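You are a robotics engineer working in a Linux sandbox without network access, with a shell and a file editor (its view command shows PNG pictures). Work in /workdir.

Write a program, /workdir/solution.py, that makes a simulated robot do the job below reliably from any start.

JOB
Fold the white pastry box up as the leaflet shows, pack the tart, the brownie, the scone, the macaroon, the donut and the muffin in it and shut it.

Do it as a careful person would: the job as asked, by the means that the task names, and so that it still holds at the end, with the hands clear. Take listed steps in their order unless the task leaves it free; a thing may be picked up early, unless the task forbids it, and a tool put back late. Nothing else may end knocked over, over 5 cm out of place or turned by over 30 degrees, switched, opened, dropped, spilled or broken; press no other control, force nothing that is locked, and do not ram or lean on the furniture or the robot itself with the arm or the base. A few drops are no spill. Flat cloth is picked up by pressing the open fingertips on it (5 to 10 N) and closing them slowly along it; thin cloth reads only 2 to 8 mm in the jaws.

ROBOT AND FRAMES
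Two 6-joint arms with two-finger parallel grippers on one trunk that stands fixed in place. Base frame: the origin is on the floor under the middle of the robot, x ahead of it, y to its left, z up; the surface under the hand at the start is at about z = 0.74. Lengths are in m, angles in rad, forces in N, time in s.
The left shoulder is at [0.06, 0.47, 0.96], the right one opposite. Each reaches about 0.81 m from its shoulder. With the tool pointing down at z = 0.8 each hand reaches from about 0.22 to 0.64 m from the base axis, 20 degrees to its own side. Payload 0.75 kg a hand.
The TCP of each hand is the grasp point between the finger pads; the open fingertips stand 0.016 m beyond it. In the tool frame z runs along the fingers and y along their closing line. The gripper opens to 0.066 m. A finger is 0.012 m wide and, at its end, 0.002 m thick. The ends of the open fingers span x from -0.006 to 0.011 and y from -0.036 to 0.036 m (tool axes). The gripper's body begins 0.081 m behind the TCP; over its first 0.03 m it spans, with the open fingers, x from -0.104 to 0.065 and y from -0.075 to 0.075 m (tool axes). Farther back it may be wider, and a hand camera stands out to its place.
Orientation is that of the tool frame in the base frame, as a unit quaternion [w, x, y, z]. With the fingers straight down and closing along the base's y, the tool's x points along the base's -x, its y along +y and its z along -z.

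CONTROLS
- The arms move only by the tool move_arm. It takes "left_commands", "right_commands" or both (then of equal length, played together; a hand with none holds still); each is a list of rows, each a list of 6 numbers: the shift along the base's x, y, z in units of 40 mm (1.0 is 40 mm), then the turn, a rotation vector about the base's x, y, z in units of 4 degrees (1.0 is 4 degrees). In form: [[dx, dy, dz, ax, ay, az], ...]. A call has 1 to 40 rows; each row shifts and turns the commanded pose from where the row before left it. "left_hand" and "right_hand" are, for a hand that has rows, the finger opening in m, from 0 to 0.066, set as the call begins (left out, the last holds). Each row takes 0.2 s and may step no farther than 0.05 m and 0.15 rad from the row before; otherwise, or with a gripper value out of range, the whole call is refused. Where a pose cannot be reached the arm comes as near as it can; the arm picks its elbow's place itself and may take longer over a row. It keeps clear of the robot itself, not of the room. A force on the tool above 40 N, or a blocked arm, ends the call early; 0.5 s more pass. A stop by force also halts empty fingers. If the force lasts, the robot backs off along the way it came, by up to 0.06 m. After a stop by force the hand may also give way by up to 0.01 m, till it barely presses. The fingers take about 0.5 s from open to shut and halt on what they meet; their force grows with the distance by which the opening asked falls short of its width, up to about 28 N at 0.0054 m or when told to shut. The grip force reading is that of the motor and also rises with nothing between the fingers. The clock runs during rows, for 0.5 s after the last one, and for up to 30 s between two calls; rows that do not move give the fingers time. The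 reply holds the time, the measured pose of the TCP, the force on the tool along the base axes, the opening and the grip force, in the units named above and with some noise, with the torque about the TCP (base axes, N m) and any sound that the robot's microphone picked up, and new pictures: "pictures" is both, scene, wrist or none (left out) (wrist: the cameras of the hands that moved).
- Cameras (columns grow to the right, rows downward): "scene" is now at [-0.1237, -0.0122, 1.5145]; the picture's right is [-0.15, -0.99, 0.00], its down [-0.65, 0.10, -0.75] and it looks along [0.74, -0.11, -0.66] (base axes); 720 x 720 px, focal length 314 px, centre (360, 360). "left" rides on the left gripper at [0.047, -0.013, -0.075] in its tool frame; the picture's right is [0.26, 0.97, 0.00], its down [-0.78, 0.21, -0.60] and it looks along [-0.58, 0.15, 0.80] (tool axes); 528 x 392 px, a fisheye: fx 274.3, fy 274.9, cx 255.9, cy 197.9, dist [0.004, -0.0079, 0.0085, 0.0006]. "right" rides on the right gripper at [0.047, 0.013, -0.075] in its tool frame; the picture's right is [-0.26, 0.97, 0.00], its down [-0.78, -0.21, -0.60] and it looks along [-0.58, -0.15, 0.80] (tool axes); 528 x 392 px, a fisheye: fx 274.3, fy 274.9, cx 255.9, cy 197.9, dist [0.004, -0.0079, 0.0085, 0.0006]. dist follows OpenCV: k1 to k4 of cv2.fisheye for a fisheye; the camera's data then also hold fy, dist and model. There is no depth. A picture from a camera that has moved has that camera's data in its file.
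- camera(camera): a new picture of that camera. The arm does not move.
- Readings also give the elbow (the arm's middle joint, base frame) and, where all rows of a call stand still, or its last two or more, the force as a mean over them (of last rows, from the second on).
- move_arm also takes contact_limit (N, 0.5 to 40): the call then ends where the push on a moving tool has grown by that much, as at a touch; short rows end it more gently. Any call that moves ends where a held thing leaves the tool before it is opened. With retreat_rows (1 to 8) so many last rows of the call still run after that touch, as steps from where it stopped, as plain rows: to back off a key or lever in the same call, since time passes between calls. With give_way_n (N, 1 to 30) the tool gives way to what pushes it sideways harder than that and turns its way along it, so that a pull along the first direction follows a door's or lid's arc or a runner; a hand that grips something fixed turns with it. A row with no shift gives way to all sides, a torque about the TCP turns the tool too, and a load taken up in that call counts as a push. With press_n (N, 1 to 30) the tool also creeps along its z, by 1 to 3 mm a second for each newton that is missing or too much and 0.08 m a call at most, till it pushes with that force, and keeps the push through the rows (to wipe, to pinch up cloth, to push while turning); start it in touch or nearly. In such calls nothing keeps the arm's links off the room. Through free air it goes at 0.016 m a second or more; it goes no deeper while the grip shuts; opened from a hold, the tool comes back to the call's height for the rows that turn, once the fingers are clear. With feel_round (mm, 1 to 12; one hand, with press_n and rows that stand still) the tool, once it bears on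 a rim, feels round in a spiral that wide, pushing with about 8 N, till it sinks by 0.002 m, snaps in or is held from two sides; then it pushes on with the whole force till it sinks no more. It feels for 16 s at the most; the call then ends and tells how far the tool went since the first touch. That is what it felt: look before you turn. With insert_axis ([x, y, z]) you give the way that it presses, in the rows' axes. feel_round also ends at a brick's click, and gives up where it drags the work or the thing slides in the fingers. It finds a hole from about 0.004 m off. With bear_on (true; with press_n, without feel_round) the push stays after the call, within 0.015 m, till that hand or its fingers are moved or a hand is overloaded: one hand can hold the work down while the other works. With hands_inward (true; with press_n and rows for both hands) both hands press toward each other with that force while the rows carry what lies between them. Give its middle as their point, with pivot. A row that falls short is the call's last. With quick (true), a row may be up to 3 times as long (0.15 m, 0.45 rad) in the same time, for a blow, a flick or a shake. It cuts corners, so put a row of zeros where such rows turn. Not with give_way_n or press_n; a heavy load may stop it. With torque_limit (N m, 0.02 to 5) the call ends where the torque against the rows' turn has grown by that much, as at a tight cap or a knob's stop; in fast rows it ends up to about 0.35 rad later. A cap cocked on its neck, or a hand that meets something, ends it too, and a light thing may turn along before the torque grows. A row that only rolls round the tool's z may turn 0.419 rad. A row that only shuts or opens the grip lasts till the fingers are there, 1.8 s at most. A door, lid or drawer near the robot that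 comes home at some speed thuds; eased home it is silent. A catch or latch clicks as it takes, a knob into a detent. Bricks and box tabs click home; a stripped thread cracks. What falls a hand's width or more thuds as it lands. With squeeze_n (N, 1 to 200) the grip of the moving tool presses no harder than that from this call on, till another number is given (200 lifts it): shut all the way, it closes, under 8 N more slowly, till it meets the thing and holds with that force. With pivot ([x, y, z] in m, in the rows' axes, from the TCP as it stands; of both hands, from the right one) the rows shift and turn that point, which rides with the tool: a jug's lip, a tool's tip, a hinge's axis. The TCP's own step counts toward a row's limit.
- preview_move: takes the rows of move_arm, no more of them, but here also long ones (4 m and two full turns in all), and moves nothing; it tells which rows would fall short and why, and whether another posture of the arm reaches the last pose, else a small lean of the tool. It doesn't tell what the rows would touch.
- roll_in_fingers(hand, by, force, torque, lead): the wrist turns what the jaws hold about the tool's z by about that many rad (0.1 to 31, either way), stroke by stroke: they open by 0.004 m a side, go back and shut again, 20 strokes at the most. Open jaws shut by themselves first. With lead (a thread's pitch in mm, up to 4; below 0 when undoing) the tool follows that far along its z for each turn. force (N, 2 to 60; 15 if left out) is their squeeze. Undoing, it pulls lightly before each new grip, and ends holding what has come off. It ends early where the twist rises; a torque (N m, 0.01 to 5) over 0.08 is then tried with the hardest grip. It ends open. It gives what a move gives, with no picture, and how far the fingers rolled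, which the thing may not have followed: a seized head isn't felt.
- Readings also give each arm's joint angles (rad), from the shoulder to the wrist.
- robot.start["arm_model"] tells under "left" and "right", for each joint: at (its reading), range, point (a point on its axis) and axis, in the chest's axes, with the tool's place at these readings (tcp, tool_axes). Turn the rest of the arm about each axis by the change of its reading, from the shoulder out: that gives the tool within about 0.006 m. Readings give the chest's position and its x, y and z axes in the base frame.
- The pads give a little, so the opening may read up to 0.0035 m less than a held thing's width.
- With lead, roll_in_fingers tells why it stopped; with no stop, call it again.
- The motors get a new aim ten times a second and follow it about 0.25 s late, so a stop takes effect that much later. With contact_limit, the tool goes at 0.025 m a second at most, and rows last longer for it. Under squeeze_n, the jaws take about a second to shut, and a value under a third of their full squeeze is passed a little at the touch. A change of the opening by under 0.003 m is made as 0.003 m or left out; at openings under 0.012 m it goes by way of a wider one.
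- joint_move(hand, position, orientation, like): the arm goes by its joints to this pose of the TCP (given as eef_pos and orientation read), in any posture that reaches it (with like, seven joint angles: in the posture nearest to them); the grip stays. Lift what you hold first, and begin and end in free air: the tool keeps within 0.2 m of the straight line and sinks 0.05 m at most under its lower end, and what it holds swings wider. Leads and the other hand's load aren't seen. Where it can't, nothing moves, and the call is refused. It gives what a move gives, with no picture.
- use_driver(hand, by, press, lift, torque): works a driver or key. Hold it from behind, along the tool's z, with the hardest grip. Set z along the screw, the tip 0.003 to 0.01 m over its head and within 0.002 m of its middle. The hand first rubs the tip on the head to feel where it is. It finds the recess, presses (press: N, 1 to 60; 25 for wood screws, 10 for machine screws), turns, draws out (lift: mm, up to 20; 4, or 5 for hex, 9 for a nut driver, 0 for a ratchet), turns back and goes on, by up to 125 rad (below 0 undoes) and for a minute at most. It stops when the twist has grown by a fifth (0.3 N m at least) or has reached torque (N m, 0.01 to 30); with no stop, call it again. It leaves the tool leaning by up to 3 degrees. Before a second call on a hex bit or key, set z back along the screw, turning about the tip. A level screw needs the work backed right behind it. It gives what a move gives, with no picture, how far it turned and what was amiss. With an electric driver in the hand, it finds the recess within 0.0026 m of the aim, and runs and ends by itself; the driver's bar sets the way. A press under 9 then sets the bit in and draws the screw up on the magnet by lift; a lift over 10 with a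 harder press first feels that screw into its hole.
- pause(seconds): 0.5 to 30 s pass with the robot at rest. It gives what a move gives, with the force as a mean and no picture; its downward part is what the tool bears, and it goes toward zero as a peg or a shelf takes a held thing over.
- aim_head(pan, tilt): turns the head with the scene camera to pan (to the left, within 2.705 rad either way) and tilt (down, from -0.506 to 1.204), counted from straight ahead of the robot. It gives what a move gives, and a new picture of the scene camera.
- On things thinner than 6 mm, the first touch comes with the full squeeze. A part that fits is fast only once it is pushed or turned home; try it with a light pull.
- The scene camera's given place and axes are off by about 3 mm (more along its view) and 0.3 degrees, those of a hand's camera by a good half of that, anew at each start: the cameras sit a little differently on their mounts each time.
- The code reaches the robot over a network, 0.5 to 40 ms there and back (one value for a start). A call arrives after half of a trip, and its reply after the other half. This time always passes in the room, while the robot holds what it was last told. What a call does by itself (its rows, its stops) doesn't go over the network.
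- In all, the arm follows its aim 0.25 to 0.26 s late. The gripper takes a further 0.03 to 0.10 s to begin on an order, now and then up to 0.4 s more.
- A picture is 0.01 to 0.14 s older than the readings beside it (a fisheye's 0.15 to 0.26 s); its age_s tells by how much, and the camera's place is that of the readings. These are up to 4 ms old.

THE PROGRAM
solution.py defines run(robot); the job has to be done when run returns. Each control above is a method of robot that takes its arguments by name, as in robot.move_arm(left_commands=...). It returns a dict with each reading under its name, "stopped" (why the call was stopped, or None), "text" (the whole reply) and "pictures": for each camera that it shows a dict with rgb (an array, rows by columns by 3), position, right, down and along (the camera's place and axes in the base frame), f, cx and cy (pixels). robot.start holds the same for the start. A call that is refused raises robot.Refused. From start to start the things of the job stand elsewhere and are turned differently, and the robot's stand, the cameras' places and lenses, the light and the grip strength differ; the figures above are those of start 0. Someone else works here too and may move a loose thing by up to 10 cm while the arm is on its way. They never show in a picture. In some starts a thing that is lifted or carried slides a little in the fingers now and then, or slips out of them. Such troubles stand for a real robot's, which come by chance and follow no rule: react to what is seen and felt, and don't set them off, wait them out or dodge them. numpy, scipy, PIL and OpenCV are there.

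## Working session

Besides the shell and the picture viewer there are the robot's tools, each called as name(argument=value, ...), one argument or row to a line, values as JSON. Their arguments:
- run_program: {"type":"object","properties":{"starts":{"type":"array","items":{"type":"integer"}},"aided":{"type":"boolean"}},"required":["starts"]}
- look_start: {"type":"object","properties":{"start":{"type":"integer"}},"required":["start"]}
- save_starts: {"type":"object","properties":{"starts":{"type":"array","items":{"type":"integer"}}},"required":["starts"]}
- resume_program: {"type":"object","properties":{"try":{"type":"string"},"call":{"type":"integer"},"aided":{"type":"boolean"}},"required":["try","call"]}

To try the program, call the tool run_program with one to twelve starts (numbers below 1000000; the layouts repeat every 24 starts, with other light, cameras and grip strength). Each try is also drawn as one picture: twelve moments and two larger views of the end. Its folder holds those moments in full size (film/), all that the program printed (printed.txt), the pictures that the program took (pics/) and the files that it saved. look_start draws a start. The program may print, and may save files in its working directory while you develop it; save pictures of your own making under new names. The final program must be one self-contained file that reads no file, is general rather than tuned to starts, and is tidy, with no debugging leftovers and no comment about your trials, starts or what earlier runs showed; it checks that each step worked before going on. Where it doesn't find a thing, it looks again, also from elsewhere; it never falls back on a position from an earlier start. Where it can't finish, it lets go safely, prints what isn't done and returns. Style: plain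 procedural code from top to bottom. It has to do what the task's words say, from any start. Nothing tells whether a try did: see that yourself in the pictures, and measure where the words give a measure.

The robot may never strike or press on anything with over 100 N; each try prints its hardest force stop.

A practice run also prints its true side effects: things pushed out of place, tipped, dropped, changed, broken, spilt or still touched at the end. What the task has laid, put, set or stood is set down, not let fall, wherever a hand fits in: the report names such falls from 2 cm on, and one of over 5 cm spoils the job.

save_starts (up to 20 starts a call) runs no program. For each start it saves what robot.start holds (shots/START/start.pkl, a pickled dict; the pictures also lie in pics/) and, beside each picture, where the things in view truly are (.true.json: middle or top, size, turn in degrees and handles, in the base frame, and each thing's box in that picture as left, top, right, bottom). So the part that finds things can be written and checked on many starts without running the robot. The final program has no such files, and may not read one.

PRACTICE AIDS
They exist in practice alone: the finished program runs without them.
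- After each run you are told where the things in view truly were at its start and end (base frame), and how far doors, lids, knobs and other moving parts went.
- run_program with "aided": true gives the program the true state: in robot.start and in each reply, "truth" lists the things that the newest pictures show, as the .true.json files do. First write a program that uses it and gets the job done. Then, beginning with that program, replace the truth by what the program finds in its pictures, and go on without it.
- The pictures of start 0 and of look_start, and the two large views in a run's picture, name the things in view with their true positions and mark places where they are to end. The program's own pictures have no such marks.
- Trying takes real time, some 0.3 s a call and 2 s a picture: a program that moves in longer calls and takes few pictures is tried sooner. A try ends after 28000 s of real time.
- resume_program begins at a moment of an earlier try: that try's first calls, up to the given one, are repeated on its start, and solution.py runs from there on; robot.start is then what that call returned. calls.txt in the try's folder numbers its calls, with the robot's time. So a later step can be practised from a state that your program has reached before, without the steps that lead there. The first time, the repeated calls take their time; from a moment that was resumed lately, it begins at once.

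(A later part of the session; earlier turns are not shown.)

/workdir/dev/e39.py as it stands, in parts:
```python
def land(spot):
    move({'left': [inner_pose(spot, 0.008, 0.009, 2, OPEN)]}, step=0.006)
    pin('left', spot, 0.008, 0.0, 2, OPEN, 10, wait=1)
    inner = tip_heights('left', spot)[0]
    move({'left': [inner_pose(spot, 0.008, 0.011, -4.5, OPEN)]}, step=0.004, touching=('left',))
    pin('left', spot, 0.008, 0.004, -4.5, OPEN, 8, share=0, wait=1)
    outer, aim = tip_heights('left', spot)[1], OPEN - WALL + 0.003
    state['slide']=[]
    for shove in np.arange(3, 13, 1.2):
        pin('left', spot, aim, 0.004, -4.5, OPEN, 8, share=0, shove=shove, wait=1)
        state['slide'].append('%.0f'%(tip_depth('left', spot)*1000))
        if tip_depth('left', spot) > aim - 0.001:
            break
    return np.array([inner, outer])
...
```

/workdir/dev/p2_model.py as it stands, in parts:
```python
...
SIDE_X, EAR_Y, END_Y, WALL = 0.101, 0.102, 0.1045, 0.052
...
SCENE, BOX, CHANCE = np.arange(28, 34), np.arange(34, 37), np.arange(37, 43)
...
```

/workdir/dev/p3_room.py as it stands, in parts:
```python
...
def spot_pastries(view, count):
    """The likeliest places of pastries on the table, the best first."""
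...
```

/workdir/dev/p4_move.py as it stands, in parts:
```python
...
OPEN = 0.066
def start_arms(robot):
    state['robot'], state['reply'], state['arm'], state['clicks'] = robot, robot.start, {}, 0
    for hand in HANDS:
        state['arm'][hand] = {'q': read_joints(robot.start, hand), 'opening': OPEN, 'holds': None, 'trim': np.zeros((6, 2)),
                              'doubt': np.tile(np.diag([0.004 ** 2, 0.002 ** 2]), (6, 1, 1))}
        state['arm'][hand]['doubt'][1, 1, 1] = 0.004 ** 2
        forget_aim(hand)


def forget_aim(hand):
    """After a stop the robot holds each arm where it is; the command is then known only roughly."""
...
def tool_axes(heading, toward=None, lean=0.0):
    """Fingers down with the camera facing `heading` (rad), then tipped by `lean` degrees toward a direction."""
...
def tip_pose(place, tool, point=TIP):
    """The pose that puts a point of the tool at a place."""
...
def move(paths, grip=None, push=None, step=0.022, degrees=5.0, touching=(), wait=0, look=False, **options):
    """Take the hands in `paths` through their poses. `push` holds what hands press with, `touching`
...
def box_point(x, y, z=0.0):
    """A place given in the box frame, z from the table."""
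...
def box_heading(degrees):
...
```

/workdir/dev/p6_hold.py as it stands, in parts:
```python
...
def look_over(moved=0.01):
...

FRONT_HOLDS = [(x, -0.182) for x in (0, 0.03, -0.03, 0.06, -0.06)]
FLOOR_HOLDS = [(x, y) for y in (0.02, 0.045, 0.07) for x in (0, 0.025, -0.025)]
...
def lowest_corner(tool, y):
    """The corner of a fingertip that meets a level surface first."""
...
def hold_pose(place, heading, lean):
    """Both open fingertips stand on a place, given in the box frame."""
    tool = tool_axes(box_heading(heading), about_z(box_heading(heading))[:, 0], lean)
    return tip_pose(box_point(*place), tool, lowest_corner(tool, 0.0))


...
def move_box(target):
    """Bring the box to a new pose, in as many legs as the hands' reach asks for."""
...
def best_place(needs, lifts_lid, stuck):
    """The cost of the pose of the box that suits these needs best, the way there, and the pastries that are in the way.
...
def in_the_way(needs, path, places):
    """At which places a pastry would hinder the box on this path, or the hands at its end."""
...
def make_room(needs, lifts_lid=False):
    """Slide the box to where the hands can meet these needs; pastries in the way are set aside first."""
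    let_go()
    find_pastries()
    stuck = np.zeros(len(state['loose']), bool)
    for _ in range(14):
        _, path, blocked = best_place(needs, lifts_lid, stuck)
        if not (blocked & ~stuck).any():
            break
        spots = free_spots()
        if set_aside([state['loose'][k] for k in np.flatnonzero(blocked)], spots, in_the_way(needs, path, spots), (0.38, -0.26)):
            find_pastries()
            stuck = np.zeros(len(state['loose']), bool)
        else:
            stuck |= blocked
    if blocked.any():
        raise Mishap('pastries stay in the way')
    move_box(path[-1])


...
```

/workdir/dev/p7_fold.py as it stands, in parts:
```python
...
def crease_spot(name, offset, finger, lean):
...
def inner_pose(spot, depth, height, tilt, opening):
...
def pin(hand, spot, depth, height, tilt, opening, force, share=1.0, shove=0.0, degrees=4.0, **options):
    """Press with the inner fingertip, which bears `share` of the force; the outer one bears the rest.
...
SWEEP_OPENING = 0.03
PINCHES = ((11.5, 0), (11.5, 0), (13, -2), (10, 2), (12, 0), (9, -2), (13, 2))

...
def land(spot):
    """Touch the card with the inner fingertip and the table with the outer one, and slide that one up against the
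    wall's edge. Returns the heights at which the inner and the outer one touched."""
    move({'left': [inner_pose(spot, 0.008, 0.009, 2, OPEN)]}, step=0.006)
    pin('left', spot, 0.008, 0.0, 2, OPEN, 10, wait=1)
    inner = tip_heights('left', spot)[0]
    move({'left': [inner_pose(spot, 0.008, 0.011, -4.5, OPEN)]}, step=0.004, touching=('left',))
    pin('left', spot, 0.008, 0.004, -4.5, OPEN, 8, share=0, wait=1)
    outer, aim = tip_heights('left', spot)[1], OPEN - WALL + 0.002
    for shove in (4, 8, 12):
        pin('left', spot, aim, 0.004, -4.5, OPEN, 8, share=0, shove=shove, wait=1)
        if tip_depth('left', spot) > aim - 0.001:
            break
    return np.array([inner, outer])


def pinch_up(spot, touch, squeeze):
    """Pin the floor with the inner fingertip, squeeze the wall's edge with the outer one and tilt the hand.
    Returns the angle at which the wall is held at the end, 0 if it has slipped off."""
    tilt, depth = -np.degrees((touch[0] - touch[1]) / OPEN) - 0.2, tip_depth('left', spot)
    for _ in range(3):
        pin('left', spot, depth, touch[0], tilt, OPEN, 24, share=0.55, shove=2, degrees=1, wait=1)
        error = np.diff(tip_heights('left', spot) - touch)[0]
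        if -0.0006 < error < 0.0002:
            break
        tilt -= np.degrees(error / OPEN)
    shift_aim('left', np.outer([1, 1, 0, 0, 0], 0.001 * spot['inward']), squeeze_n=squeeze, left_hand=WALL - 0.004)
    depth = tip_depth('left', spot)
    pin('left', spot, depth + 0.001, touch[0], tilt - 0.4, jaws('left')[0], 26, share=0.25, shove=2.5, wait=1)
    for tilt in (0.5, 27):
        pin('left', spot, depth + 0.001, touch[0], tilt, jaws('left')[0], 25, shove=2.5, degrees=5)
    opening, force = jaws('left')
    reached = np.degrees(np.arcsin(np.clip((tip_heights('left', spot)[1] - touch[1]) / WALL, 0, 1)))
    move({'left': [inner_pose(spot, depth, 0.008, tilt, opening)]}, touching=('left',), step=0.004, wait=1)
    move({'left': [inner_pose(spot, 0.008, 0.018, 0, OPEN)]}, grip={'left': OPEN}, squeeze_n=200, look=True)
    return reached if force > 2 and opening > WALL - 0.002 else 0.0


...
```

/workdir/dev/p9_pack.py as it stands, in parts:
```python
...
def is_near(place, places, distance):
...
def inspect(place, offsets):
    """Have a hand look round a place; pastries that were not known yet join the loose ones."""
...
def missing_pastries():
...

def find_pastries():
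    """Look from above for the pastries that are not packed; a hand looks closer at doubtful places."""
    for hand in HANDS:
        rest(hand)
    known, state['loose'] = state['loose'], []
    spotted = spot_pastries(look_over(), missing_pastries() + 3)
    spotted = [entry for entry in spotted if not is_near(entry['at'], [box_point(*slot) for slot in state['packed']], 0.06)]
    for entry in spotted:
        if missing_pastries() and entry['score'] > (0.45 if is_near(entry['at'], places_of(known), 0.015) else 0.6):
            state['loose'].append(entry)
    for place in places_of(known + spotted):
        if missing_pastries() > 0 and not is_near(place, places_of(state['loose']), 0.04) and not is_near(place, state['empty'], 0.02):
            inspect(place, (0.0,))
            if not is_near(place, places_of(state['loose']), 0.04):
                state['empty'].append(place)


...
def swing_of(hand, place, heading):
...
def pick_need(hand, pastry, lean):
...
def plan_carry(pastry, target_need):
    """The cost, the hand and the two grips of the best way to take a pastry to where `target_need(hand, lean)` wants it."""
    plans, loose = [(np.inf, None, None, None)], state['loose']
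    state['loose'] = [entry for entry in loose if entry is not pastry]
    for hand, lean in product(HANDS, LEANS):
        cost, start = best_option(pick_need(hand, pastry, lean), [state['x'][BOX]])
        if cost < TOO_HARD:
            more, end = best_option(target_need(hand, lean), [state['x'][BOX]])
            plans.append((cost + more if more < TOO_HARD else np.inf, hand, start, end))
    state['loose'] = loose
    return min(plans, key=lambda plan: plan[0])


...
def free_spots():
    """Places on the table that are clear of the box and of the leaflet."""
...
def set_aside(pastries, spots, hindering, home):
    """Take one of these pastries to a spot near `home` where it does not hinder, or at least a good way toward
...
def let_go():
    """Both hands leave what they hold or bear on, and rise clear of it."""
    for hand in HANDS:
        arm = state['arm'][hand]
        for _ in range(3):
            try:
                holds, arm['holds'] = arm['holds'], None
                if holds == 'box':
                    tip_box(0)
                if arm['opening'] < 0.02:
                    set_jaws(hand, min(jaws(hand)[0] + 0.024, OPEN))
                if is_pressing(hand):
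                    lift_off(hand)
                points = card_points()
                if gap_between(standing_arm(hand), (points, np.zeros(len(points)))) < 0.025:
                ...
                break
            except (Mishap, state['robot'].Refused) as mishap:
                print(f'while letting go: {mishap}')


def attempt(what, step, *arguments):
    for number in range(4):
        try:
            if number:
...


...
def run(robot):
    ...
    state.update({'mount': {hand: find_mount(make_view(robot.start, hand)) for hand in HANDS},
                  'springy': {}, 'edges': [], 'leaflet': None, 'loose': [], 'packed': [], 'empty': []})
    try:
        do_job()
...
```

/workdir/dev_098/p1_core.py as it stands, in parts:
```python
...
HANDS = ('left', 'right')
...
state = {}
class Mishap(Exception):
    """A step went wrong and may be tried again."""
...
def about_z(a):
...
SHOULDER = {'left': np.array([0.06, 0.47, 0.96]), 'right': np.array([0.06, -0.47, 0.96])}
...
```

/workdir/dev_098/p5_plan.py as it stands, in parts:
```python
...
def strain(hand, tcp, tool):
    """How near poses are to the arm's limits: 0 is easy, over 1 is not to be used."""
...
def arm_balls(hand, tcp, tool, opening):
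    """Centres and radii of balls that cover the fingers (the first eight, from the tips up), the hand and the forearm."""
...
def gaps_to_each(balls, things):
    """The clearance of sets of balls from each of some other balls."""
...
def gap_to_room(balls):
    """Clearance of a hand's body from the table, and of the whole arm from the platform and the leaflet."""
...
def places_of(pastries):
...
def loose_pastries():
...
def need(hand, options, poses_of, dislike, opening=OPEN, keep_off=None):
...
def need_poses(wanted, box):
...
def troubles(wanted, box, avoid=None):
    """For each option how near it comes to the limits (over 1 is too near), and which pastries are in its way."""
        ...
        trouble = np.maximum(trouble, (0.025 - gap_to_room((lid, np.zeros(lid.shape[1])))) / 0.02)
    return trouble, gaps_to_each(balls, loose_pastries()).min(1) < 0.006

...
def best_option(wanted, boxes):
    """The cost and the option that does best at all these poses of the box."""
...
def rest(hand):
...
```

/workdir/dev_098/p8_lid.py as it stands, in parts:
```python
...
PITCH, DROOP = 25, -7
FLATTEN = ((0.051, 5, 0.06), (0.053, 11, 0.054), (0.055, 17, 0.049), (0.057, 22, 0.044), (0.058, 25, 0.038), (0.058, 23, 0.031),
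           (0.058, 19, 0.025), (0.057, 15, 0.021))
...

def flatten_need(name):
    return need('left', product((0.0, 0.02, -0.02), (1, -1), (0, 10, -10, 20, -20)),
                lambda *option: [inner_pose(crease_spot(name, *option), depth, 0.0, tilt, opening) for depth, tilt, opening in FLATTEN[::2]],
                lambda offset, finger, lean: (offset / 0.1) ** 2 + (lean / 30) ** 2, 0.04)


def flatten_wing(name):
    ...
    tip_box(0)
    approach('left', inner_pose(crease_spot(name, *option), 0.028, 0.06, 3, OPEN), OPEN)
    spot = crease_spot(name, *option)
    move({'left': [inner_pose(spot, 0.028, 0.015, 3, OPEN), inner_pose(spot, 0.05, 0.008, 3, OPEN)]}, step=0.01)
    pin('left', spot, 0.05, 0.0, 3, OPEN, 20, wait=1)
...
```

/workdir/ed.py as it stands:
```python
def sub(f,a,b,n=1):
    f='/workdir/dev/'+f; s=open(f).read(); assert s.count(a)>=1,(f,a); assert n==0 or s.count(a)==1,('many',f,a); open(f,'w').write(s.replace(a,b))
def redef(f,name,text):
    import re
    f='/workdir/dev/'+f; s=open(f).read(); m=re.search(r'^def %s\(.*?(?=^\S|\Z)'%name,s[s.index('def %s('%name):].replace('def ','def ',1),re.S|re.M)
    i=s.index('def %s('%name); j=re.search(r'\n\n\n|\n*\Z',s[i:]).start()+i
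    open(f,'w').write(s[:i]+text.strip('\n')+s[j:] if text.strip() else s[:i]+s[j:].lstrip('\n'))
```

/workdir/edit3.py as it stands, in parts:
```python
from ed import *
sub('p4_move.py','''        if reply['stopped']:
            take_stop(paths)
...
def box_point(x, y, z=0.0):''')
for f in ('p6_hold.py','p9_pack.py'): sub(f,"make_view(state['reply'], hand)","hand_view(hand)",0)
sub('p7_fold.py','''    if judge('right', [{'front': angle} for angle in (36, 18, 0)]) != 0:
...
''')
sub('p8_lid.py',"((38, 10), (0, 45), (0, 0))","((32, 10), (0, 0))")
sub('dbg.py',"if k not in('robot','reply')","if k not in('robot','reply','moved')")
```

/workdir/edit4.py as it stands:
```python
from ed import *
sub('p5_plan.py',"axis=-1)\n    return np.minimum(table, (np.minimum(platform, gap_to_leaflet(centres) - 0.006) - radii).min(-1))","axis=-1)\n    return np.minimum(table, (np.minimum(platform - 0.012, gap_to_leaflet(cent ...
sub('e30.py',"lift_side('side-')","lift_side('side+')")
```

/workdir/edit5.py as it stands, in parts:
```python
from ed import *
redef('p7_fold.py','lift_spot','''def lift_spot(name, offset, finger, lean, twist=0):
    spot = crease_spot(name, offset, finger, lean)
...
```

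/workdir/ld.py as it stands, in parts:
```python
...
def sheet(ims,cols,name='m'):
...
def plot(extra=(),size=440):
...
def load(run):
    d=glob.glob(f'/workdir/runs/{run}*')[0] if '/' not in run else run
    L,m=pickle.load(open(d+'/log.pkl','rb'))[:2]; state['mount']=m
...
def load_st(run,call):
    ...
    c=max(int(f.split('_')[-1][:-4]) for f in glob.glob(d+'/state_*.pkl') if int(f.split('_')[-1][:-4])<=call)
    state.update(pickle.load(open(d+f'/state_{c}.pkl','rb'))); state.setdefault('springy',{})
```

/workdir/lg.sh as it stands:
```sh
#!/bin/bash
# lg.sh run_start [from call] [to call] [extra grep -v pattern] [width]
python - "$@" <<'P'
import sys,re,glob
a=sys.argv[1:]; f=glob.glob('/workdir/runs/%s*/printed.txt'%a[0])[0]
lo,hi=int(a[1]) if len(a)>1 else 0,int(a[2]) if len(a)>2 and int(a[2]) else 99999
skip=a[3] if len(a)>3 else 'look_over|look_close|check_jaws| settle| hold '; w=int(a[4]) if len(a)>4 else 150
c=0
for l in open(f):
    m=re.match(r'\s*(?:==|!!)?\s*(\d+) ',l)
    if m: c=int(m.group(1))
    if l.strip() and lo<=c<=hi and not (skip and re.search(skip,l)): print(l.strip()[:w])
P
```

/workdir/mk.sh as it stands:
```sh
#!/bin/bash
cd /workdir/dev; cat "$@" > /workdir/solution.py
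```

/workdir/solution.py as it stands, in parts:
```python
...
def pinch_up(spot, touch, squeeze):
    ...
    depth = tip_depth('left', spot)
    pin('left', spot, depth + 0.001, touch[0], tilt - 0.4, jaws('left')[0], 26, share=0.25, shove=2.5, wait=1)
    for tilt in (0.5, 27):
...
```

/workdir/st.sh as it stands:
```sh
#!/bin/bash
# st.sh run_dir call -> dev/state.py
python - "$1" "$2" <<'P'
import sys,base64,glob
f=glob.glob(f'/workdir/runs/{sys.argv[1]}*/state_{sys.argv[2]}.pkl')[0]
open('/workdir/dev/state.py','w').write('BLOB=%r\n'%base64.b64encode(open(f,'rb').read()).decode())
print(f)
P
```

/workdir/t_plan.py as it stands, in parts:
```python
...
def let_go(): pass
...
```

resume_program(
  try="100_start23",
  call=168,
  aided=true,
)

```text
start 23: the program ran to its end; ended at 796 s after 326 calls; force stops 0; side effects: none; picture: runs/103_start23/film.png
truly, at the start (base frame, m): white pastry box middle [0.297, 0.2, 0.741], turned 73.0 degrees; tart middle [0.651, -0.207, 0.751], turned 154.0 degrees; white pastry box inside top [0.296, 0.201, 0.742], turned 73.0 degrees; brownie middle [0.547, -0.079, 0.751], turned 153.0 degrees; scone middle [0.601, 0.059, 0.753], turned 48.0 degrees; macaroon middle [0.468, -0.039, 0.754], turned 149.0 degrees; donut middle [0.679, 0.144, 0.75], turned 94.0 degrees; muffin middle [0.517, 0.035, 0.755], turned 171.0 degrees; white pastry box front wall middle [0.423, 0.163, 0.741], turned to -0.0 degrees (shut 90.0, open 0.0); white pastry box right front ear middle [0.46, 0.285, 0.741], turned to -0.0 degrees (shut 90.0, open 0.0); white pastry box wall top middle [0.45, 0.155, 0.741], turned to -0.0 degrees (shut 90.0, open 0.0); white pastry box right side middle [0.334, 0.322,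 0.741], turned to 0.0 degrees (shut 90.0, open 0.0); white pastry box inner wall middle [0.477, 0.147, 0.741], turned to -0.0 degrees (shut 90.0, open 0.0); leaflet middle [0.498, 0.472, 0.873], turned -54.0 degrees; white pastry box left front ear middle [0.387, 0.042, 0.741], turned to -0.0 degrees (shut 90.0, open 0.0); white pastry box left side middle [0.261, 0.079, 0.741], turned to 0.0 degrees (shut 90.0, open 0.0)
truly, at the end (base frame, m): white pastry box middle [0.417, 0.194, 0.741], turned 42.0 degrees; tart middle [0.651, -0.207, 0.751], turned 154.0 degrees; white pastry box inside top [0.417, 0.195, 0.742], turned 42.0 degrees; brownie middle [0.547, -0.079, 0.751], turned 153.0 degrees; scone middle [0.437, -0.112, 0.753], turned 33.0 degrees; macaroon middle [0.46, -0.172, 0.754], turned 174.0 degrees; donut middle [0.679, 0.144, 0.75], turned 94.0 degrees; muffin middle [0.369, -0.089, 0.755], turned 159.0 degrees; white pastry box left side middle [0.323, 0.109, 0.743], turned to 4.2 degrees (shut 90.0, open 0.0); white pastry box left front ear middle [0.411, 0.012, 0.743], turned to 0.1 degrees (shut 90.0, open 0.0); white pastry box left back ear middle [0.236, 0.206, 0.743], turned to 0.0 degrees (shut 90.0, open 0.0); white pastry box front wall middle [0.505, 0.097, 0.741], turned to 0.0 degrees (shut 90.0, open 0.0); white pastry box back wall middle [0.33, 0.291, 0.741], turned to -0.0 degrees (shut 90.0, open 0.0); white pastry box wall top middle [0.524, 0.076, 0.741], turned to 0.3 degrees (shut 90.0, open 0.0); white pastry box inner wall middle [0.542, 0.055, 0.741], turned to 0.0 degrees (shut 90.0, open 0.0); white pastry box right side middle [0.493, 0.262, 0.767], turned to 89.8 degrees (shut 90.0, open 0.0)
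truly, parts that move: white pastry box front wall turns from 90 (shut) to 0 (open) degrees: -0 at the start, -0 to 0.3 on the way, 0 at the end; white pastry box right front ear turns from 90 (shut) to 0 (open) degrees: -0 at the start, -39.5 to -0 on the way, -39.1 at the end; white pastry box wall top turns from 90 (shut) to 0 (open) degrees: -0 at the start, -0 to 0.4 on the way, 0.3 at the end; white pastry box right side turns from 90 (shut) to 0 (open) degrees: 0 at the start, 0 to 89.8 on the way, 89.8 at the end; white pastry box inner wall turns from 90 (shut) to 0 (open) degrees: -0 at the start, -0 to -0 on the way, 0 at the end; white pastry box left front ear turns from 90 (shut) to 0 (open) degrees: -0 at the start, -0 to 0.3 on the way, 0.1 at the end; white pastry box left side turns from 90 (shut) to 0 (open) degrees: 0 at the start, 0 to 19.7 on the way, 4.2 at the end; white pastry box right back ear turns from 90 (shut) to 0 (open) degrees: -40.3 at the start, -40.3 to -30.8 on the way, -31.3 at the end
```

```bash
cd /workdir; grep " S \|CRASH\|!!" runs/103_start23/printed.txt | cut -c1-150
```

```text
185 S 11.5 11.5 0.25 2.5 | slide 16,20 dh 2.3 65.1/11 58.6/8 57.8/11 47.0/0 ANG 0.0 rest 0.1 drag 18
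199 S 11.5 7 0.25 2.5 | slide 20 dh 2.1 65.3/10 64.3/6 64.3/5 63.7/8 ANG 15.2 rest 0.0 drag 6
213 S 7 7 0.25 2.5 | slide 20 dh 2.1 65.3/7 64.5/4 64.3/5 63.7/6 ANG 14.7 rest 0.3 drag 8
227 S 9 9 0.4 2.5 | slide 19 dh 2.3 65.1/7 59.4/8 59.1/8 58.3/7 ANG 14.6 rest 0.7 drag 8
241 S 5 5 0.25 2.5 | slide 22 dh 2.1 65.1/5 65.1/6 65.1/6 64.3/3 ANG 15.8 rest 3.1 drag 6
256 S 11.5 11.5 0.25 2.5 | slide 15,22 dh 2.4 63.2/9 56.7/8 56.2/10 55.9/11 ANG 16.8 rest 1.1 drag 13
270 S 11.5 7 0.25 2.5 | slide 18 dh 1.9 65.3/10 65.3/8 65.1/8 64.5/6 ANG 16.0 rest 1.6 drag 4
284 S 7 7 0.25 2.5 | slide 17 dh 2.4 65.1/6 56.4/4 55.9/8 55.1/5 ANG 14.6 rest 1.8 drag 9
311 S 9 9 0.4 2.5 | slide 17 dh 2.0 65.6/7 60.2/6 59.7/7 58.9/8 ANG 15.9 rest 1.9 drag 8
325 S 5 5 0.25 2.5 | slide 17 dh 2.3 62.4/7 62.4/7 62.1/7 60.5/3 ANG 14.4 rest 2.5 drag 10
340 S 11.5 11.5 0.25 2.5 | slide 16,20 dh 2.0 65.3/10 61.3/10 61.0/10 60.2/10 ANG 17.2 rest 2.4 drag 8
354 S 11.5 7 0.25 2.5 | slide 18 dh 2.4 64.8/11 57.0/7 56.2/5 53.2/7 ANG 13.2 rest 3.1 drag 17
368 S 7 7 0.25 2.5 | slide 18 dh 2.3 65.6/8 58.6/4 57.8/7 57.2/5 ANG 16.7 rest 3.0 drag 12
395 S 9 9 0.4 2.5 | slide 18 dh 2.3 65.3/8 60.8/8 60.5/7 57.0/7 ANG 14.2 rest 3.0 drag 13
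409 S 5 5 0.25 2.5 | slide 17 dh 2.3 64.3/4 60.5/4 60.2/3 59.4/6 ANG 17.7 rest 3.0 drag 9
423 S 11.5 11.5 0.25 2.5 | slide 17 dh 2.1 65.6/10 59.9/11 59.7/10 55.9/10 ANG 15.1 rest 3.5 drag 12
438 S 11.5 7 0.25 2.5 | slide 16,24 dh 2.2 64.5/10 58.3/5 57.8/8 57.0/6 ANG 17.3 rest 3.2 drag 15
465 S 7 7 0.25 2.5 | slide 17 dh 2.5 62.6/5 54.8/5 54.0/8 51.6/5 ANG 13.7 rest 3.9 drag 16
479 S 9 9 0.4 2.5 | slide 19 dh 2.1 65.3/9 65.1/7 65.1/7 64.3/8 ANG 19.3 rest 5.7 drag 5
494 S 5 5 0.25 2.5 | slide 14,25 dh 2.3 65.6/6 60.2/4 59.1/5 58.6/3 ANG 19.7 rest 4.2 drag 15
```

```bash
cd /workdir; python - <<'P'
import glob,re,collections
T=collections.defaultdict(list)
for f in sorted(glob.glob('runs/09[3-9]_*/printed.txt')+glob.glob('runs/10[01]_*/printed.txt')):
    src=open(f.replace('printed.txt','solution.py')).read()
    if 'share=0.25' not in src: continue
    side=None; prev=0; row=[]
    for l in open(f):
        m=re.search(r"side wall \('(side.)'",l)
        if m: side=m.group(1); prev=0; row.append('|'+side[-1])
        m=re.search(r'pinch_up sq([\d.]+) touch (\S+)/(\S+) felt (\d+) true (\S+) (\S+)',l)
        if m and side:
            a=float(m.group(5 if side=='side+' else 6)); 
            row.append('%s:%s%.0f'%(m.group(1).replace('.0',''),'*' if int(m.group(4)) else '',a))
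            if prev<2: T[m.group(1)].append(a>4)
            prev=a
    print(f[5:16],' '.join(row)[:170])
print({k:(sum(v),len(v)) for k,v in T.items()})
P
```

```text
099_start7/ |+ 11.5:4 11.5:11 13:15
100_start15 |+ 11.5:0 11.5:0 13:8 10:13 |- 11.5:4 11.5:*15
100_start2/ |+ 11.5:2 11.5:3 13:10 10:15 |- 11.5:0 11.5:0 13:3 10:10 12:*16
100_start23 |+ 11.5:3 11.5:11 13:*18 |- 11.5:0 11.5:0 13:0 10:0 12:0 9:0 13:0 11.5:0 11.5:0 13:0 10:0 12:0 9:0 13:0 11.5:2 11.5:*9 13:14
100_start8/ |+ 11.5:1 11.5:8 13:13 10:*18 |- 11.5:2 11.5:*9 13:*15
101_start23 
{'11.5': (3, 17), '13.0': (1, 6), '10.0': (0, 2), '12.0': (0, 2), '9.0': (0, 2)}
```

```bash
cd /workdir; cp -r dev dev_103
python - <<'P'
from ed import *
sub('p7_fold.py',"PINCHES = ((11.5, 0), (11.5, 0), (13, -2), (10, 2), (12, 0), (9, -2), (13, 2))","PINCHES = ((7, 0), (7, 0), (9, -2), (5, 2), (11.5, 0), (7, -2), (13, 2))")
sub('p7_fold.py',"""OPEN - WALL + 0.002
    for shove in (4, 8, 12):""","""OPEN - WALL + 0.003
    for shove in np.arange(2.5, 13, 1.2):""")
sub('p7_fold.py',"""    move({'left': [inner_pose(spot, depth, 0.008, tilt, opening)]}, touching=('left',), step=0.004, wait=1)
""","""    pin('left', spot, depth, touch[0], tilt, opening, 14, grip={'left': min(opening + 0.003, OPEN)}, wait=1)
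    move({'left': [inner_pose(spot, depth, 0.008, tilt, opening)]}, touching=('left',), step=0.004)
""")
sub('p6_hold.py','''    """Both open fingertips stand on a place, given in the box frame."""
    tool = tool_axes(box_heading(heading), about_z(box_heading(heading))[:, 0], lean)
    return tip_pose(box_point(*place), tool, lowest_corner(tool, 0.0))''','''    """Both open fingertips stand round a place, given in the box frame, and keep inside the blank's front edge."""
    tool = tool_axes(box_heading(heading), about_z(box_heading(heading))[:, 0], lean)
    y = max(place[1], FRONT_LIMIT + abs(np.cos(np.radians(heading))) * OPEN / 2)
    return tip_pose(box_point(place[0], y), tool, lowest_corner(tool, 0.0))''')
sub('p6_hold.py',"FRONT_HOLDS = [","FRONT_LIMIT = -0.2\nFRONT_HOLDS = [")
sub('p8_lid.py',"FLATTEN = ((0.051, 5, 0.06)","OVER_WING = ((0.026, 0.055, 15), (0.028, 0.012, 15), (0.05, 0.008, 3))\nFLATTEN = ((0.051, 5, 0.06)")
redef('p8_lid.py','flatten_need','''def flatten_need(name):
    steps = [(*step, OPEN) for step in OVER_WING] + [(depth, 0.0, tilt, opening) for depth, tilt, opening in FLATTEN[::2]]
    return need('left', product((0.0, 0.02, -0.02), (1, -1), (0, 10, -10, 20, -20)),
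                lambda *option: [inner_pose(crease_spot(name, *option), *step) for step in steps],
                lambda offset, finger, lean: (offset / 0.1) ** 2 + (lean / 30) ** 2, 0.04)''')
sub('p8_lid.py',"inner_pose(crease_spot(name, *option), 0.028, 0.06, 3, OPEN), OPEN)","inner_pose(crease_spot(name, *option), *OVER_WING[0], OPEN), OPEN)")
sub('p8_lid.py',"[inner_pose(spot, 0.028, 0.015, 3, OPEN), inner_pose(spot, 0.05, 0.008, 3, OPEN)]}","[inner_pose(spot, *step, OPEN) for step in OVER_WING]}")
redef('p9_pack.py','find_pastries','''def find_pastries():
    """Look from above for the pastries that are not packed; a hand looks closer at doubtful places."""
    for hand in HANDS:
        rest(hand)
    known, state['loose'] = places_of(state['loose']), []
    spotted = spot_pastries(look_over(), missing_pastries() + 3)
    spotted = [entry for entry in spotted if not is_near(entry['at'], [box_point(*slot) for slot in state['packed']], 0.06)]
    sure = [entry for entry in spotted if entry['score'] > 0.45 and is_near(entry['at'], known, 0.015)]
    sure += [entry for entry in spotted if entry['score'] > 0.66 and not is_near(entry['at'], known + state['empty'], 0.015)]
    state['loose'] = sure[:missing_pastries()]
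    for place in known + places_of(spotted):
        if missing_pastries() > 0 and not is_near(place, places_of(state['loose']), 0.04) and not is_near(place, state['empty'], 0.02):
            inspect(place, (0.0,))
            if not is_near(place, places_of(state['loose']), 0.04):
                state['empty'].append(place)''')
sub('p9_pack.py',"""if entry is not pastry]
            raise Mishap('the pastry is not where it was')""","""if entry is not pastry]
            state['empty'].append(pastry['at'])
            raise Mishap('the pastry is not where it was')""")
sub('p9_pack.py',"""def attempt(what, step, *arguments):
""","""def attempt(what, step, *arguments):
    state['empty'] = []
""")
P
sed -n 1,30p dev/p2_model.py; ./lg.sh 100_start23 900 0 'look_over|check_jaws| settle|look_close|hold' 170 | tail -22;  ./lg.sh 100_start2/ 600 0 'look_over|check_jaws| settle|look_close|hold' 170 | tail -8
```

```text
# ---------------------------------------------------------------- the box
# Box frame: origin in the middle of the floor, +y toward the lid, z up from the table.
# A panel: parent, a point on its crease, the way it reaches from there, its outline when flat.
# The floor's own angle is the pitch of the box about its front edge.

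SIDE_X, EAR_Y, END_Y, WALL = 0.101, 0.102, 0.1045, 0.052
LID_X, LID_START, LID_END = 0.0975, 0.1565, 0.3585


def rectangle(half_width, y0, y1):
    return [(-half_width, y0), (half_width, y0), (half_width, y1), (-half_width, y1)]


def build_panels():
    panels = {
        'floor': ('table', (0, -END_Y), (0, 1), rectangle(SIDE_X, -END_Y, END_Y)),
        'front': ('floor', (0, -END_Y), (0, -1), rectangle(0.1015, -END_Y, -0.1565)),
        'top': ('front', (0, -0.1565), (0, -1), rectangle(0.0995, -0.1565, -0.1612)),
        'inner': ('top', (0, -0.1612), (0, -1), rectangle(0.099, -0.1612, -0.2105)),
        'back': ('floor', (0, END_Y), (0, 1), rectangle(0.1015, END_Y, LID_START)),
        'lid': ('back', (0, LID_START), (0, 1), rectangle(LID_X, LID_START, LID_END)),
        'flap': ('lid', (0, LID_END), (0, 1), [(-0.095, LID_END), (0.095, LID_END), (0.081, 0.4025), (-0.081, 0.4025)]),
    }
    for s, tag in ((-1, '-'), (1, '+')):
        shapes = {
            'side': ('floor', (SIDE_X, 0), (1, 0), [(SIDE_X, -EAR_Y), (0.153, -EAR_Y), (0.153, EAR_Y), (SIDE_X, EAR_Y)]),
            'front ear': ('side' + tag, (0.127, -EAR_Y), (0, -1),
                          [(0.103, -EAR_Y), (0.153, -EAR_Y), (0.153, -0.14), (0.142, -0.16), (0.103, -0.16)]),
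            'back ear': ('side' + tag, (0.127, EAR_Y), (0, 1),
                         [(0.103, EAR_Y), (0.153, EAR_Y), (0.153, 0.138), (0.142, 0.1585), (0.103, 0.1585)]),
1069 see_pastries bro(568,-89)e(-5,-3)0.85sq
1078 see_pastries bro(433,70)e(-1,-1)0.80sq
1079 peek cpu 1 be+=96 s+=89 B=31 be-=99 T=86 s-=89 I=93 w+=100 L=10 box(394,-5,3.7) err(-3.9,0.3,0.5)
== 1079 t=1983 packing the pastries ()
1080 see_pastries muf(565,-179)e(-1,0)0.82
1089 see_pastries muf(352,-0)e(-3,3)0.90
1090 peek cpu 1 s-=89 T=86 I=93 fe-=90 be-=99 s+=89 B=31 be+=96 fl=68 box(394,-5,3.7) err(-3.9,0.5,0.6)
== 1090 t=2007 packing the pastries ()
1091 see_pastries sco(520,-245)e(-4,0)0.81
1100 see_pastries sco(436,4)e(-2,-1)0.89
1101 peek cpu 1 s+=89 T=86 I=93 be+=96 F=90 s-=89 B=31 be-=99 fl=68 box(394,-5,3.7) err(-3.9,0.5,0.6)
== 1101 t=2030 packing the pastries ()
1102 see_pastries tar(641,-209)e(-10,-2)0.85
1111 see_pastries tar(356,-69)e(-1,3)0.87
1112 peek cpu 1 T=86 s-=89 fe-=90 I=93 F=90 be-=99 fe+=90 s+=89 box(394,-5,3.7) err(-3.6,0.4,0.4)
== 1112 t=2057 packing the pastries ()
packing the pastries: no hand can take a pastry to the box
packing the pastries: no hand can take a pastry to the box
packing the pastries: no hand can take a pastry to the box
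packing the pastries: no hand can take a pastry to the box
Not done: packing the pastries, and all that follows it.
END 1116 2065.3Traceback (most recent call last):
  File "<stdin>", line 2, in <module>
IndexError: list index out of range
```

```bash
cd /workdir; cat > t_f.py <<'E'
from ld import *
ims=[]
for run,call in (('100_start23',1112),('100_start2/',9999),('100_start23',30),('100_start2/',30)):
    load_st(run,call)
    print(run,state['x'][BOX]*[1000,1000,57.3],[np.round(p['at'][:2]*1000) for p in state['loose']])
    ims.append(plot())
    p=max(state['loose'],key=lambda p:p['at'][0]+p['at'][1]); loose=state['loose']; state['loose']=[e for e in loose if e is not p]
    for hand in HANDS:
      for lean in (25,30,35,40,45,50):
        w=pick_need(hand,p,lean); c,o=best_option(w,[state['x'][BOX]]); k=[i for i,e in enumerate(w['options']) if e is o][0]
        tcp,tool=need_poses(w,state['x'][BOX]); balls=arm_balls(hand,tcp[k],tool[k],OPEN)
        if hand=='left' or c<10: print('  ',hand,lean,'cost %.1f'%c,'strain %.2f'%strain(hand,tcp[k],tool[k]).max(),'room %.0f'%(gap_to_room(balls).min()*1000),'crowd %.2f'%w['crowding'][k],'trouble %.2f'%troubles(w,state['x'][BOX])[0][k],'swing %.0f'%np.degrees(swing_of(hand,*o[:2])))
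sheet(ims,2)
E
sed -i "s#glob.glob(f'/workdir/runs/{run}\*')\[0\]\$#glob.glob(f'/workdir/runs/{run}'+('' if run.endswith('/') else '*'))[0]#" ld.py; OMP_NUM_THREADS=1 python t_f.py; sed -i "s#glob.glob('/workdir/runs/%s\*/printed.txt'%a\[0\])\[0\]#sorted(glob.glob('/workdir/runs/%s*/printed.txt'%a[0]),key=len)[0]#" lg.sh;  sed -i "s#f=glob.glob(f'/workdir/runs/{sys.argv\[1\]}\*/state_{sys.argv\[2\]}.pkl')\[0\]#f=sorted(glob.glob(f'/workdir/runs/{sys.argv[1]}*/state_{sys.argv[2]}.pkl'),key=len)[0]#" st.sh
```

```text
100_start23 [394.4  -4.6   3.7] [array([676., 145.])]
   left 25 cost 10.1 strain 2.36 room 42 crowd -5.70 trouble 2.40 swing 0
   left 30 cost 10.1 strain 1.80 room 46 crowd -4.56 trouble 1.98 swing 5
   left 35 cost 8.2 strain 1.30 room 27 crowd -4.11 trouble 1.40 swing -10
   left 40 cost 7.9 strain 0.97 room 41 crowd -2.50 trouble 1.24 swing 5
   left 45 cost 7.8 strain 1.16 room 36 crowd -1.78 trouble 1.16 swing 25
   left 50 cost 8.0 strain 1.06 room 28 crowd -0.77 trouble 1.18 swing 25
100_start2/ [381.1  20.2   8.4] [array([634., 160.])]
   left 25 cost 9.0 strain 0.74 room -9 crowd -4.84 trouble 1.69 swing 0
   left 30 cost 8.7 strain 1.52 room -4 crowd -3.45 trouble 1.52 swing 50
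   left 35 cost 8.7 strain 1.31 room -5 crowd -2.99 trouble 1.49 swing 50
   left 40 cost 8.9 strain 1.52 room -3 crowd -2.71 trouble 1.52 swing 55
   left 45 cost 8.8 strain 1.46 room -3 crowd -2.39 trouble 1.46 swing 55
   left 50 cost 8.9 strain 1.47 room -2 crowd -2.14 trouble 1.47 swing 55
100_start23 [298.  198.   73.7] [array([541., -80.]), array([ 655., -206.]), array([511.,  34.]), array([676., 145.]), array([598.,  55.]), array([463., -47.])]
   left 25 cost 10.1 strain 2.36 room 42 crowd -61.50 trouble 2.36 swing 0
   left 30 cost 9.3 strain 1.77 room 44 crowd -61.50 trouble 1.77 swing 0
   left 35 cost 7.8 strain 1.24 room 44 crowd -61.50 trouble 1.24 swing 0
   left 40 cost 1.2 strain 0.95 room 38 crowd -61.50 trouble 0.95 swing 0
   left 45 cost 1.1 strain 0.82 room 36 crowd -61.50 trouble 0.82 swing 5
   left 50 cost 1.2 strain 0.82 room 28 crowd -61.50 trouble 0.82 swing 15
100_start2/ [337.7 238.2  37.6] [array([541., -83.]), array([ 448., -128.]), array([391., -47.]), array([478.,  10.]), array([ 520., -197.]), array([607., 139.])]
   left 25 cost 1.2 strain 0.60 room 4 crowd -61.50 trouble 1.03 swing -15
   left 30 cost 1.5 strain 0.86 room 4 crowd -61.50 trouble 1.05 swing 45
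   left 35 cost 1.3 strain 0.93 room 9 crowd -61.50 trouble 0.93 swing 50
   left 40 cost 1.3 strain 0.86 room 10 crowd -61.50 trouble 0.86 swing 50
   left 45 cost 1.4 strain 0.85 room 11 crowd -61.50 trouble 0.85 swing 50
   left 50 cost 1.5 strain 0.65 room 7 crowd -61.50 trouble 0.88 swing 45
```

View /workdir/pics/m.png

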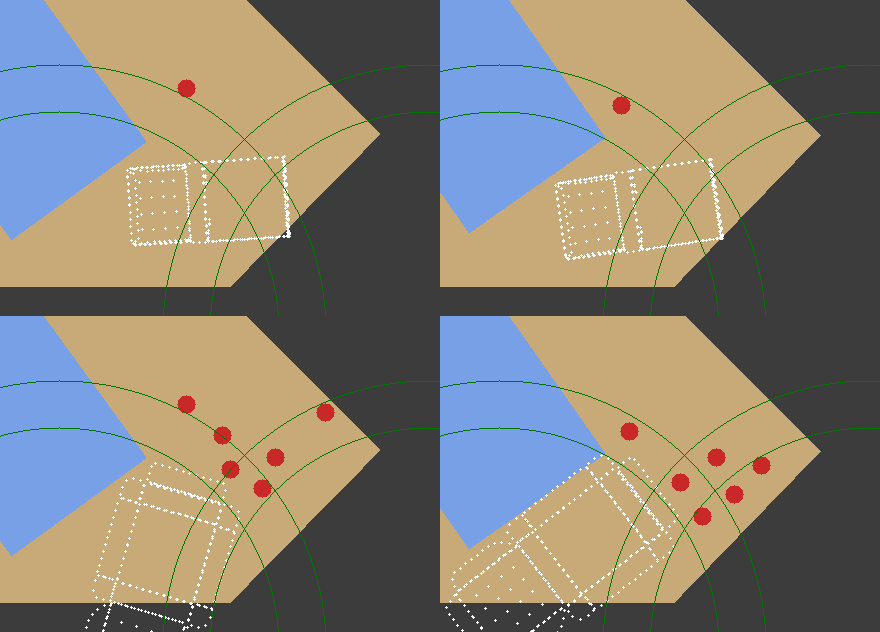

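```bash
cd /workdir; python - <<'P'
from ed import *
redef('p6_hold.py','make_room','''def lies_far(places):
    """Which places only the left hand can reach. The raised lid would later bar its way there."""
    return np.linalg.norm(np.reshape(places, (-1, 3))[:, :2] - SHOULDER['right'][:2], axis=1) > 0.72


def make_room(needs, lifts_lid=False):
    """Slide the box to where the hands can meet these needs; pastries in the way or far off are set aside first."""
    let_go()
    find_pastries()
    stuck = np.zeros(len(state['loose']), bool)
    for _ in range(16):
        _, path, blocked = best_place(needs, lifts_lid, stuck)
        misplaced = blocked | lies_far(places_of(state['loose']))
        if not (misplaced & ~stuck).any():
            break
        spots = free_spots()
        hindering = in_the_way(needs, path, spots) | lies_far(spots)
        if set_aside([state['loose'][k] for k in np.flatnonzero(misplaced)], spots, hindering, (0.38, -0.26)):
            find_pastries()
            stuck = np.zeros(len(state['loose']), bool)
        else:
            stuck |= misplaced
    if blocked.any():
        raise Mishap('pastries stay in the way')
    move_box(path[-1])''')
P
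cat t_plan.py | head -70
```

```text
exec(open('/workdir/ld.py').read())
import time
TP=pickle.load(open('true_pose.pkl','rb'))
def find_pastries(): pass
def let_go(): pass
def rest(h): pass
def drag_box(h,o,c):
    state['x'][BOX]+=c; t=state['x'][BOX]; out.append('%s[%s](%.0f,%.0f,%.0f)'%(h[0].upper(),o[0] if isinstance(o[0],str) else 'drag',t[0]*1000,t[1]*1000,np.degrees(t[2])))
def carry_box(h,o,c): drag_box(h,o,c)
def carry_pastry(p,tn):
    c,h,s,e=plan_carry(p,tn); state['loose']=[q for q in state['loose'] if q is not p]
    out.append('%s%s%d(%.0f,%.0f)'%(p['name'][:2],h[0].upper(),s[2],e[0][0]*100,e[0][1]*100) if not is_in_box(np.r_[e[0][:2],0]) else '%s%s%d'%(p['name'][:2],h[0].upper(),s[2]))
    return dict(p,at=np.r_[e[0][:2],0.755],turn=p['turn']+e[1]-s[1])
def count_packed(): pass
def stage(name,needs,lifts):
    t=time.time(); out.append('|'+name)
    try: make_room(needs(),lifts)
    except Mishap as m: out.append('MISHAP '+str(m))
    tr=[weigh(n,state['x'][BOX])[2] for n in needs()]
    out.append('%s%.2f#%d %.0fs'%('!!' if max(tr)>1 else '',max(tr),np.argmax(tr),time.time()-t))
    if PLOT: ims.append(plot(size=300))
def setup(s):
    r=pickle.load(open(f'shots/{s}/start.pkl','rb'))
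    class R: start=r
    start_estimate(); start_arms(R); state.update({'edges': [], 'leaflet': None, 'loose': [], 'packed': [], 'empty': [],'springy':{}})
    state['x'][BOX]=TP[s%24]; find_room(make_view(r,'scene'))
    T=json.load(open(glob.glob(f'shots/{s}/pics/*scene*.true.json')[0]))['things']
    state['loose']=[{'at':np.r_[t['centre'][:2],0.755],'name':t['name'],'turn':np.radians(t['yaw']) if t['name']=='brownie' else np.nan} for t in T if t['name'] in PASTRY_NAMES]
def step(name,needs,lifts=False):
    n=len(out); t=time.time()
    try: settle(*needs(),lifts_lid=lifts)
    except Mishap as m: out.append('MISHAP '+str(m))
    if len(out)>n:
        out.insert(n,'<'+name); out.append('%.0fs>'%(time.time()-t))
        if PLOT: ims.append(plot(size=300))
def held(n,places): return lambda: with_holder([n()],places)
def do_side(name):
    step('lift',lambda:[lift_need(name)]); step('sweep',held(lambda:sweep_need(name),FRONT_HOLDS))
    set_creases(dict(zip(family(name),(92,-41,-41))))
PLOT='-p' in sys.argv; ims=[]
for s in [int(a) for a in sys.argv[1:] if a!='-p'] if __name__=='__main__' else []:
    setup(s)
    out=['%d: (%.0f,%.0f,%.0f)'%(s,TP[s%24][0]*1000,TP[s%24][1]*1000,np.degrees(TP[s%24][2]))]
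    if PLOT: ims.append(plot(size=300))
    first=easier_side(); second=SIDES[1-SIDES.index(first)]
    stage(first,lambda:side_needs(first),False); do_side(first)
    stage('walls',lambda:side_needs(second,ear_needs()),False); do_side(second)
    for n in EARS: step(n,held(lambda:ear_need(n),FRONT_HOLDS)); set_creases({n:78})
    for n in EARS[::-3]: step('sq '+n,held(lambda:squeeze_need(n),FRONT_HOLDS)); set_creases({n:95})
    stage('front',front_needs,False)
    step('raise',raise_needs); set_creases({'front':36}); step('roll',held(roll_need,FLOOR_HOLDS))
    set_creases(dict.fromkeys(SIDES+EARS,90)); set_creases({'front':90,'top':88,'inner':92})
    stage('lid',lid_needs,True)
    for n in WINGS+('flap',): step(n,lambda:[grasp_need(),rim_need(n)],True); set_creases({n:66})
    for n in WINGS: step('fl '+n,lambda:[grasp_need(),flatten_need(n)],True); set_creases({n:97})
    step('back',lambda:[grasp_need(),push_need(0.31,RAISE_WAY)],True)
    set_creases({'back':35,'lid':10})
    stage('pack',pack_needs,True); t=time.time()
    pickle.dump({k:v for k,v in state.items() if k not in('robot','reply')},open('/tmp/mock_%d.pkl'%s,'wb'))
    for k in range(14):
        if state['loose']:
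            try: pack_one()
            except Mishap as m: out.append('MISHAP '+str(m)+str([(p['name'],(p['at'][:2]*1000).round()) for p in state['loose']])); break
    step('shut',shut_needs,True)
    print(' '.join(out),flush=True)
if PLOT: sheet(ims,6)
```

```bash
cd /workdir; (time OMP_NUM_THREADS=1 timeout 560 python t_plan.py 2 8 15 > /tmp/a.txt 2>&1 &  OMP_NUM_THREADS=1 timeout 560 python t_plan.py 23 7 16 > /tmp/b.txt 2>&1; wait); cut -c1-170 /tmp/a.txt /tmp/b.txt | head -90
```

```text
2: (336,240,37) |side- doR25(61,-22) muL35(52,-0) L[drag](355,200,37) 0.80#1 3s |walls scR10(28,-0) muR35(63,-13) L[side-](380,120,28) !!1.97#4 8s <back ear- L[side-](418
8: (292,146,32) |side+ scR0(48,-20) muL35(55,4) R[drag](305,140,32) 0.03#2 3s |walls muL40(39,-11) taR10(48,-11) brR45(63,-20) L[side+](405,140,28) !!1.98#4 46s <front ea
15: (287,179,38) |side+ maL35(44,-7) L[drag](330,180,38) 0.25#2 2s |walls doR45(48,-20) L[side+](418,180,38) !!1.33#3 27s <front ear- L[side+](343,180,23) 2s> <front ear+
23: (297,200,73) |side+ scL40(37,-7) doL45(28,-0) 0.58#1 3s |walls maR20(46,-18) muR40(55,-22) scR25(59,-16) brR30(52,-11) doR35(59,-7) L[side+](405,120,28) !!1.98#4 68s 
7: (426,95,-5) |side- L[drag](468,120,-5) 0.05#2 2s |walls L[side-](393,240,-7) 0.61#4 9s |front L[side-](405,80,8) 0.37#2 6s |lid 0.74#6 3s |pack L[side-](380,20,-12) 0.
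16: (429,152,-30) |side- brR10(44,-20) 0.33#1 2s |walls L[side-](393,260,-7) 0.55#4 8s |front L[side+](355,120,8) 0.50#2 6s |lid L[side-](368,40,-12) 0.48#6 3s |pack R[fr
real	2m23.824s
user	2m14.642s
sys	0m4.478s
```

```bash
cd /workdir; cat /tmp/a.txt; head -1 /tmp/b.txt
```

```text
2: (336,240,37) |side- doR25(61,-22) muL35(52,-0) L[drag](355,200,37) 0.80#1 3s |walls scR10(28,-0) muR35(63,-13) L[side-](380,120,28) !!1.97#4 8s <back ear- L[side-](418,140,43) 1s> <front ear- L[side-](380,140,33) 1s> <front ear+ L[side+](368,120,48) 1s> <sq back ear- L[side-](405,120,33) 1s> |front L[side-](405,140,33) 0.51#2 3s |lid brR25(37,-7) R[front](518,0,38) !!1.59#2 2s <flap L[side-](493,80,38) 1s> <back L[side-](518,0,38) 0s> |pack taR10(55,-27) brR45(26,6) R[side-](430,-40,3) 0.77#0 4s scL10 maR30 brR0 muR35 taR10 doR20
8: (292,146,32) |side+ scR0(48,-20) muL35(55,4) R[drag](305,140,32) 0.03#2 3s |walls muL40(39,-11) taR10(48,-11) brR45(63,-20) L[side+](405,140,28) !!1.98#4 46s <front ear+ L[side-](343,120,48) 1s> <sq back ear- L[side-](405,140,28) 1s> |front L[side+](343,140,23) 0.42#2 4s |lid L[side-](405,40,13) 0.86#6 1s |pack R[front](330,60,-12) 0.88#1 1s muR25 taR30 scR10 maR30 doR10 brR25
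15: (287,179,38) |side+ maL35(44,-7) L[drag](330,180,38) 0.25#2 2s |walls doR45(48,-20) L[side+](418,180,38) !!1.33#3 27s <front ear- L[side+](343,180,23) 2s> <front ear+ L[side+](330,180,43) 1s> <sq back ear- L[side+](418,180,38) 1s> |front L[side+](305,160,13) 0.70#2 4s |lid maR10(55,-27) L[side+](368,40,8) 0.89#3 2s |pack L[side-](380,20,8) 0.89#0 1s taR20 scR35 brR35 doR20 muR25 maR10
23: (297,200,73) |side+ scL40(37,-7) doL45(28,-0) 0.58#1 3s |walls maR20(46,-18) muR40(55,-22) scR25(59,-16) brR30(52,-11) doR35(59,-7) L[side+](405,120,28) !!1.98#4 68s <front ear+ L[side-](330,80,48) 1s> <sq back ear- L[side-](393,100,23) 1s> |front 0.29#0 3s |lid brR20(52,-13) L[side-](405,0,13) 0.85#6 2s |pack R[front](380,20,-7) 0.89#0 1s brR20 maR35 doR35 scR25 muR10 taR25
```

```bash
cd /workdir; python - <<'P'
from ed import *
sub('p4_move.py',"""                    forget_aim(hand)
                    raise Mishap('a pose was out of reach')""","""                    forget_aim(hand)
                    state['wariness'] += 0.15
                    raise Mishap('a pose was out of reach')""")
sub('p5_plan.py',"    return trouble, gaps_to_each(balls, loose_pastries())","    return trouble + state['wariness'], gaps_to_each(balls, loose_pastries())")
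sub('p9_pack.py',"""    state['empty'] = []
    for number in range(4):""","""    state['empty'], state['wariness'] = [], 0.0
    for number in range(4):""")
sub('p9_pack.py',"""        except (Mishap, state['robot'].Refused) as mishap:
            print(f'{what}: {mishap}')""","""        except (Mishap, state['robot'].Refused, ValueError, IndexError) as mishap:
            print(f'{what}: {mishap}')""")
sub('p9_pack.py',"'packed': [], 'empty': []})","'packed': []})")
P
sed -i "s/'springy':{}})/'springy':{},'wariness':0})/" t_plan.py; sed -i "s/state.setdefault('springy',{})/state.setdefault('springy',{}); state.setdefault('wariness',0)/" ld.py
./mke.sh e0.py; python -c "import ast;ast.parse(open('solution.py').read())"
```

```text
(no output)
```

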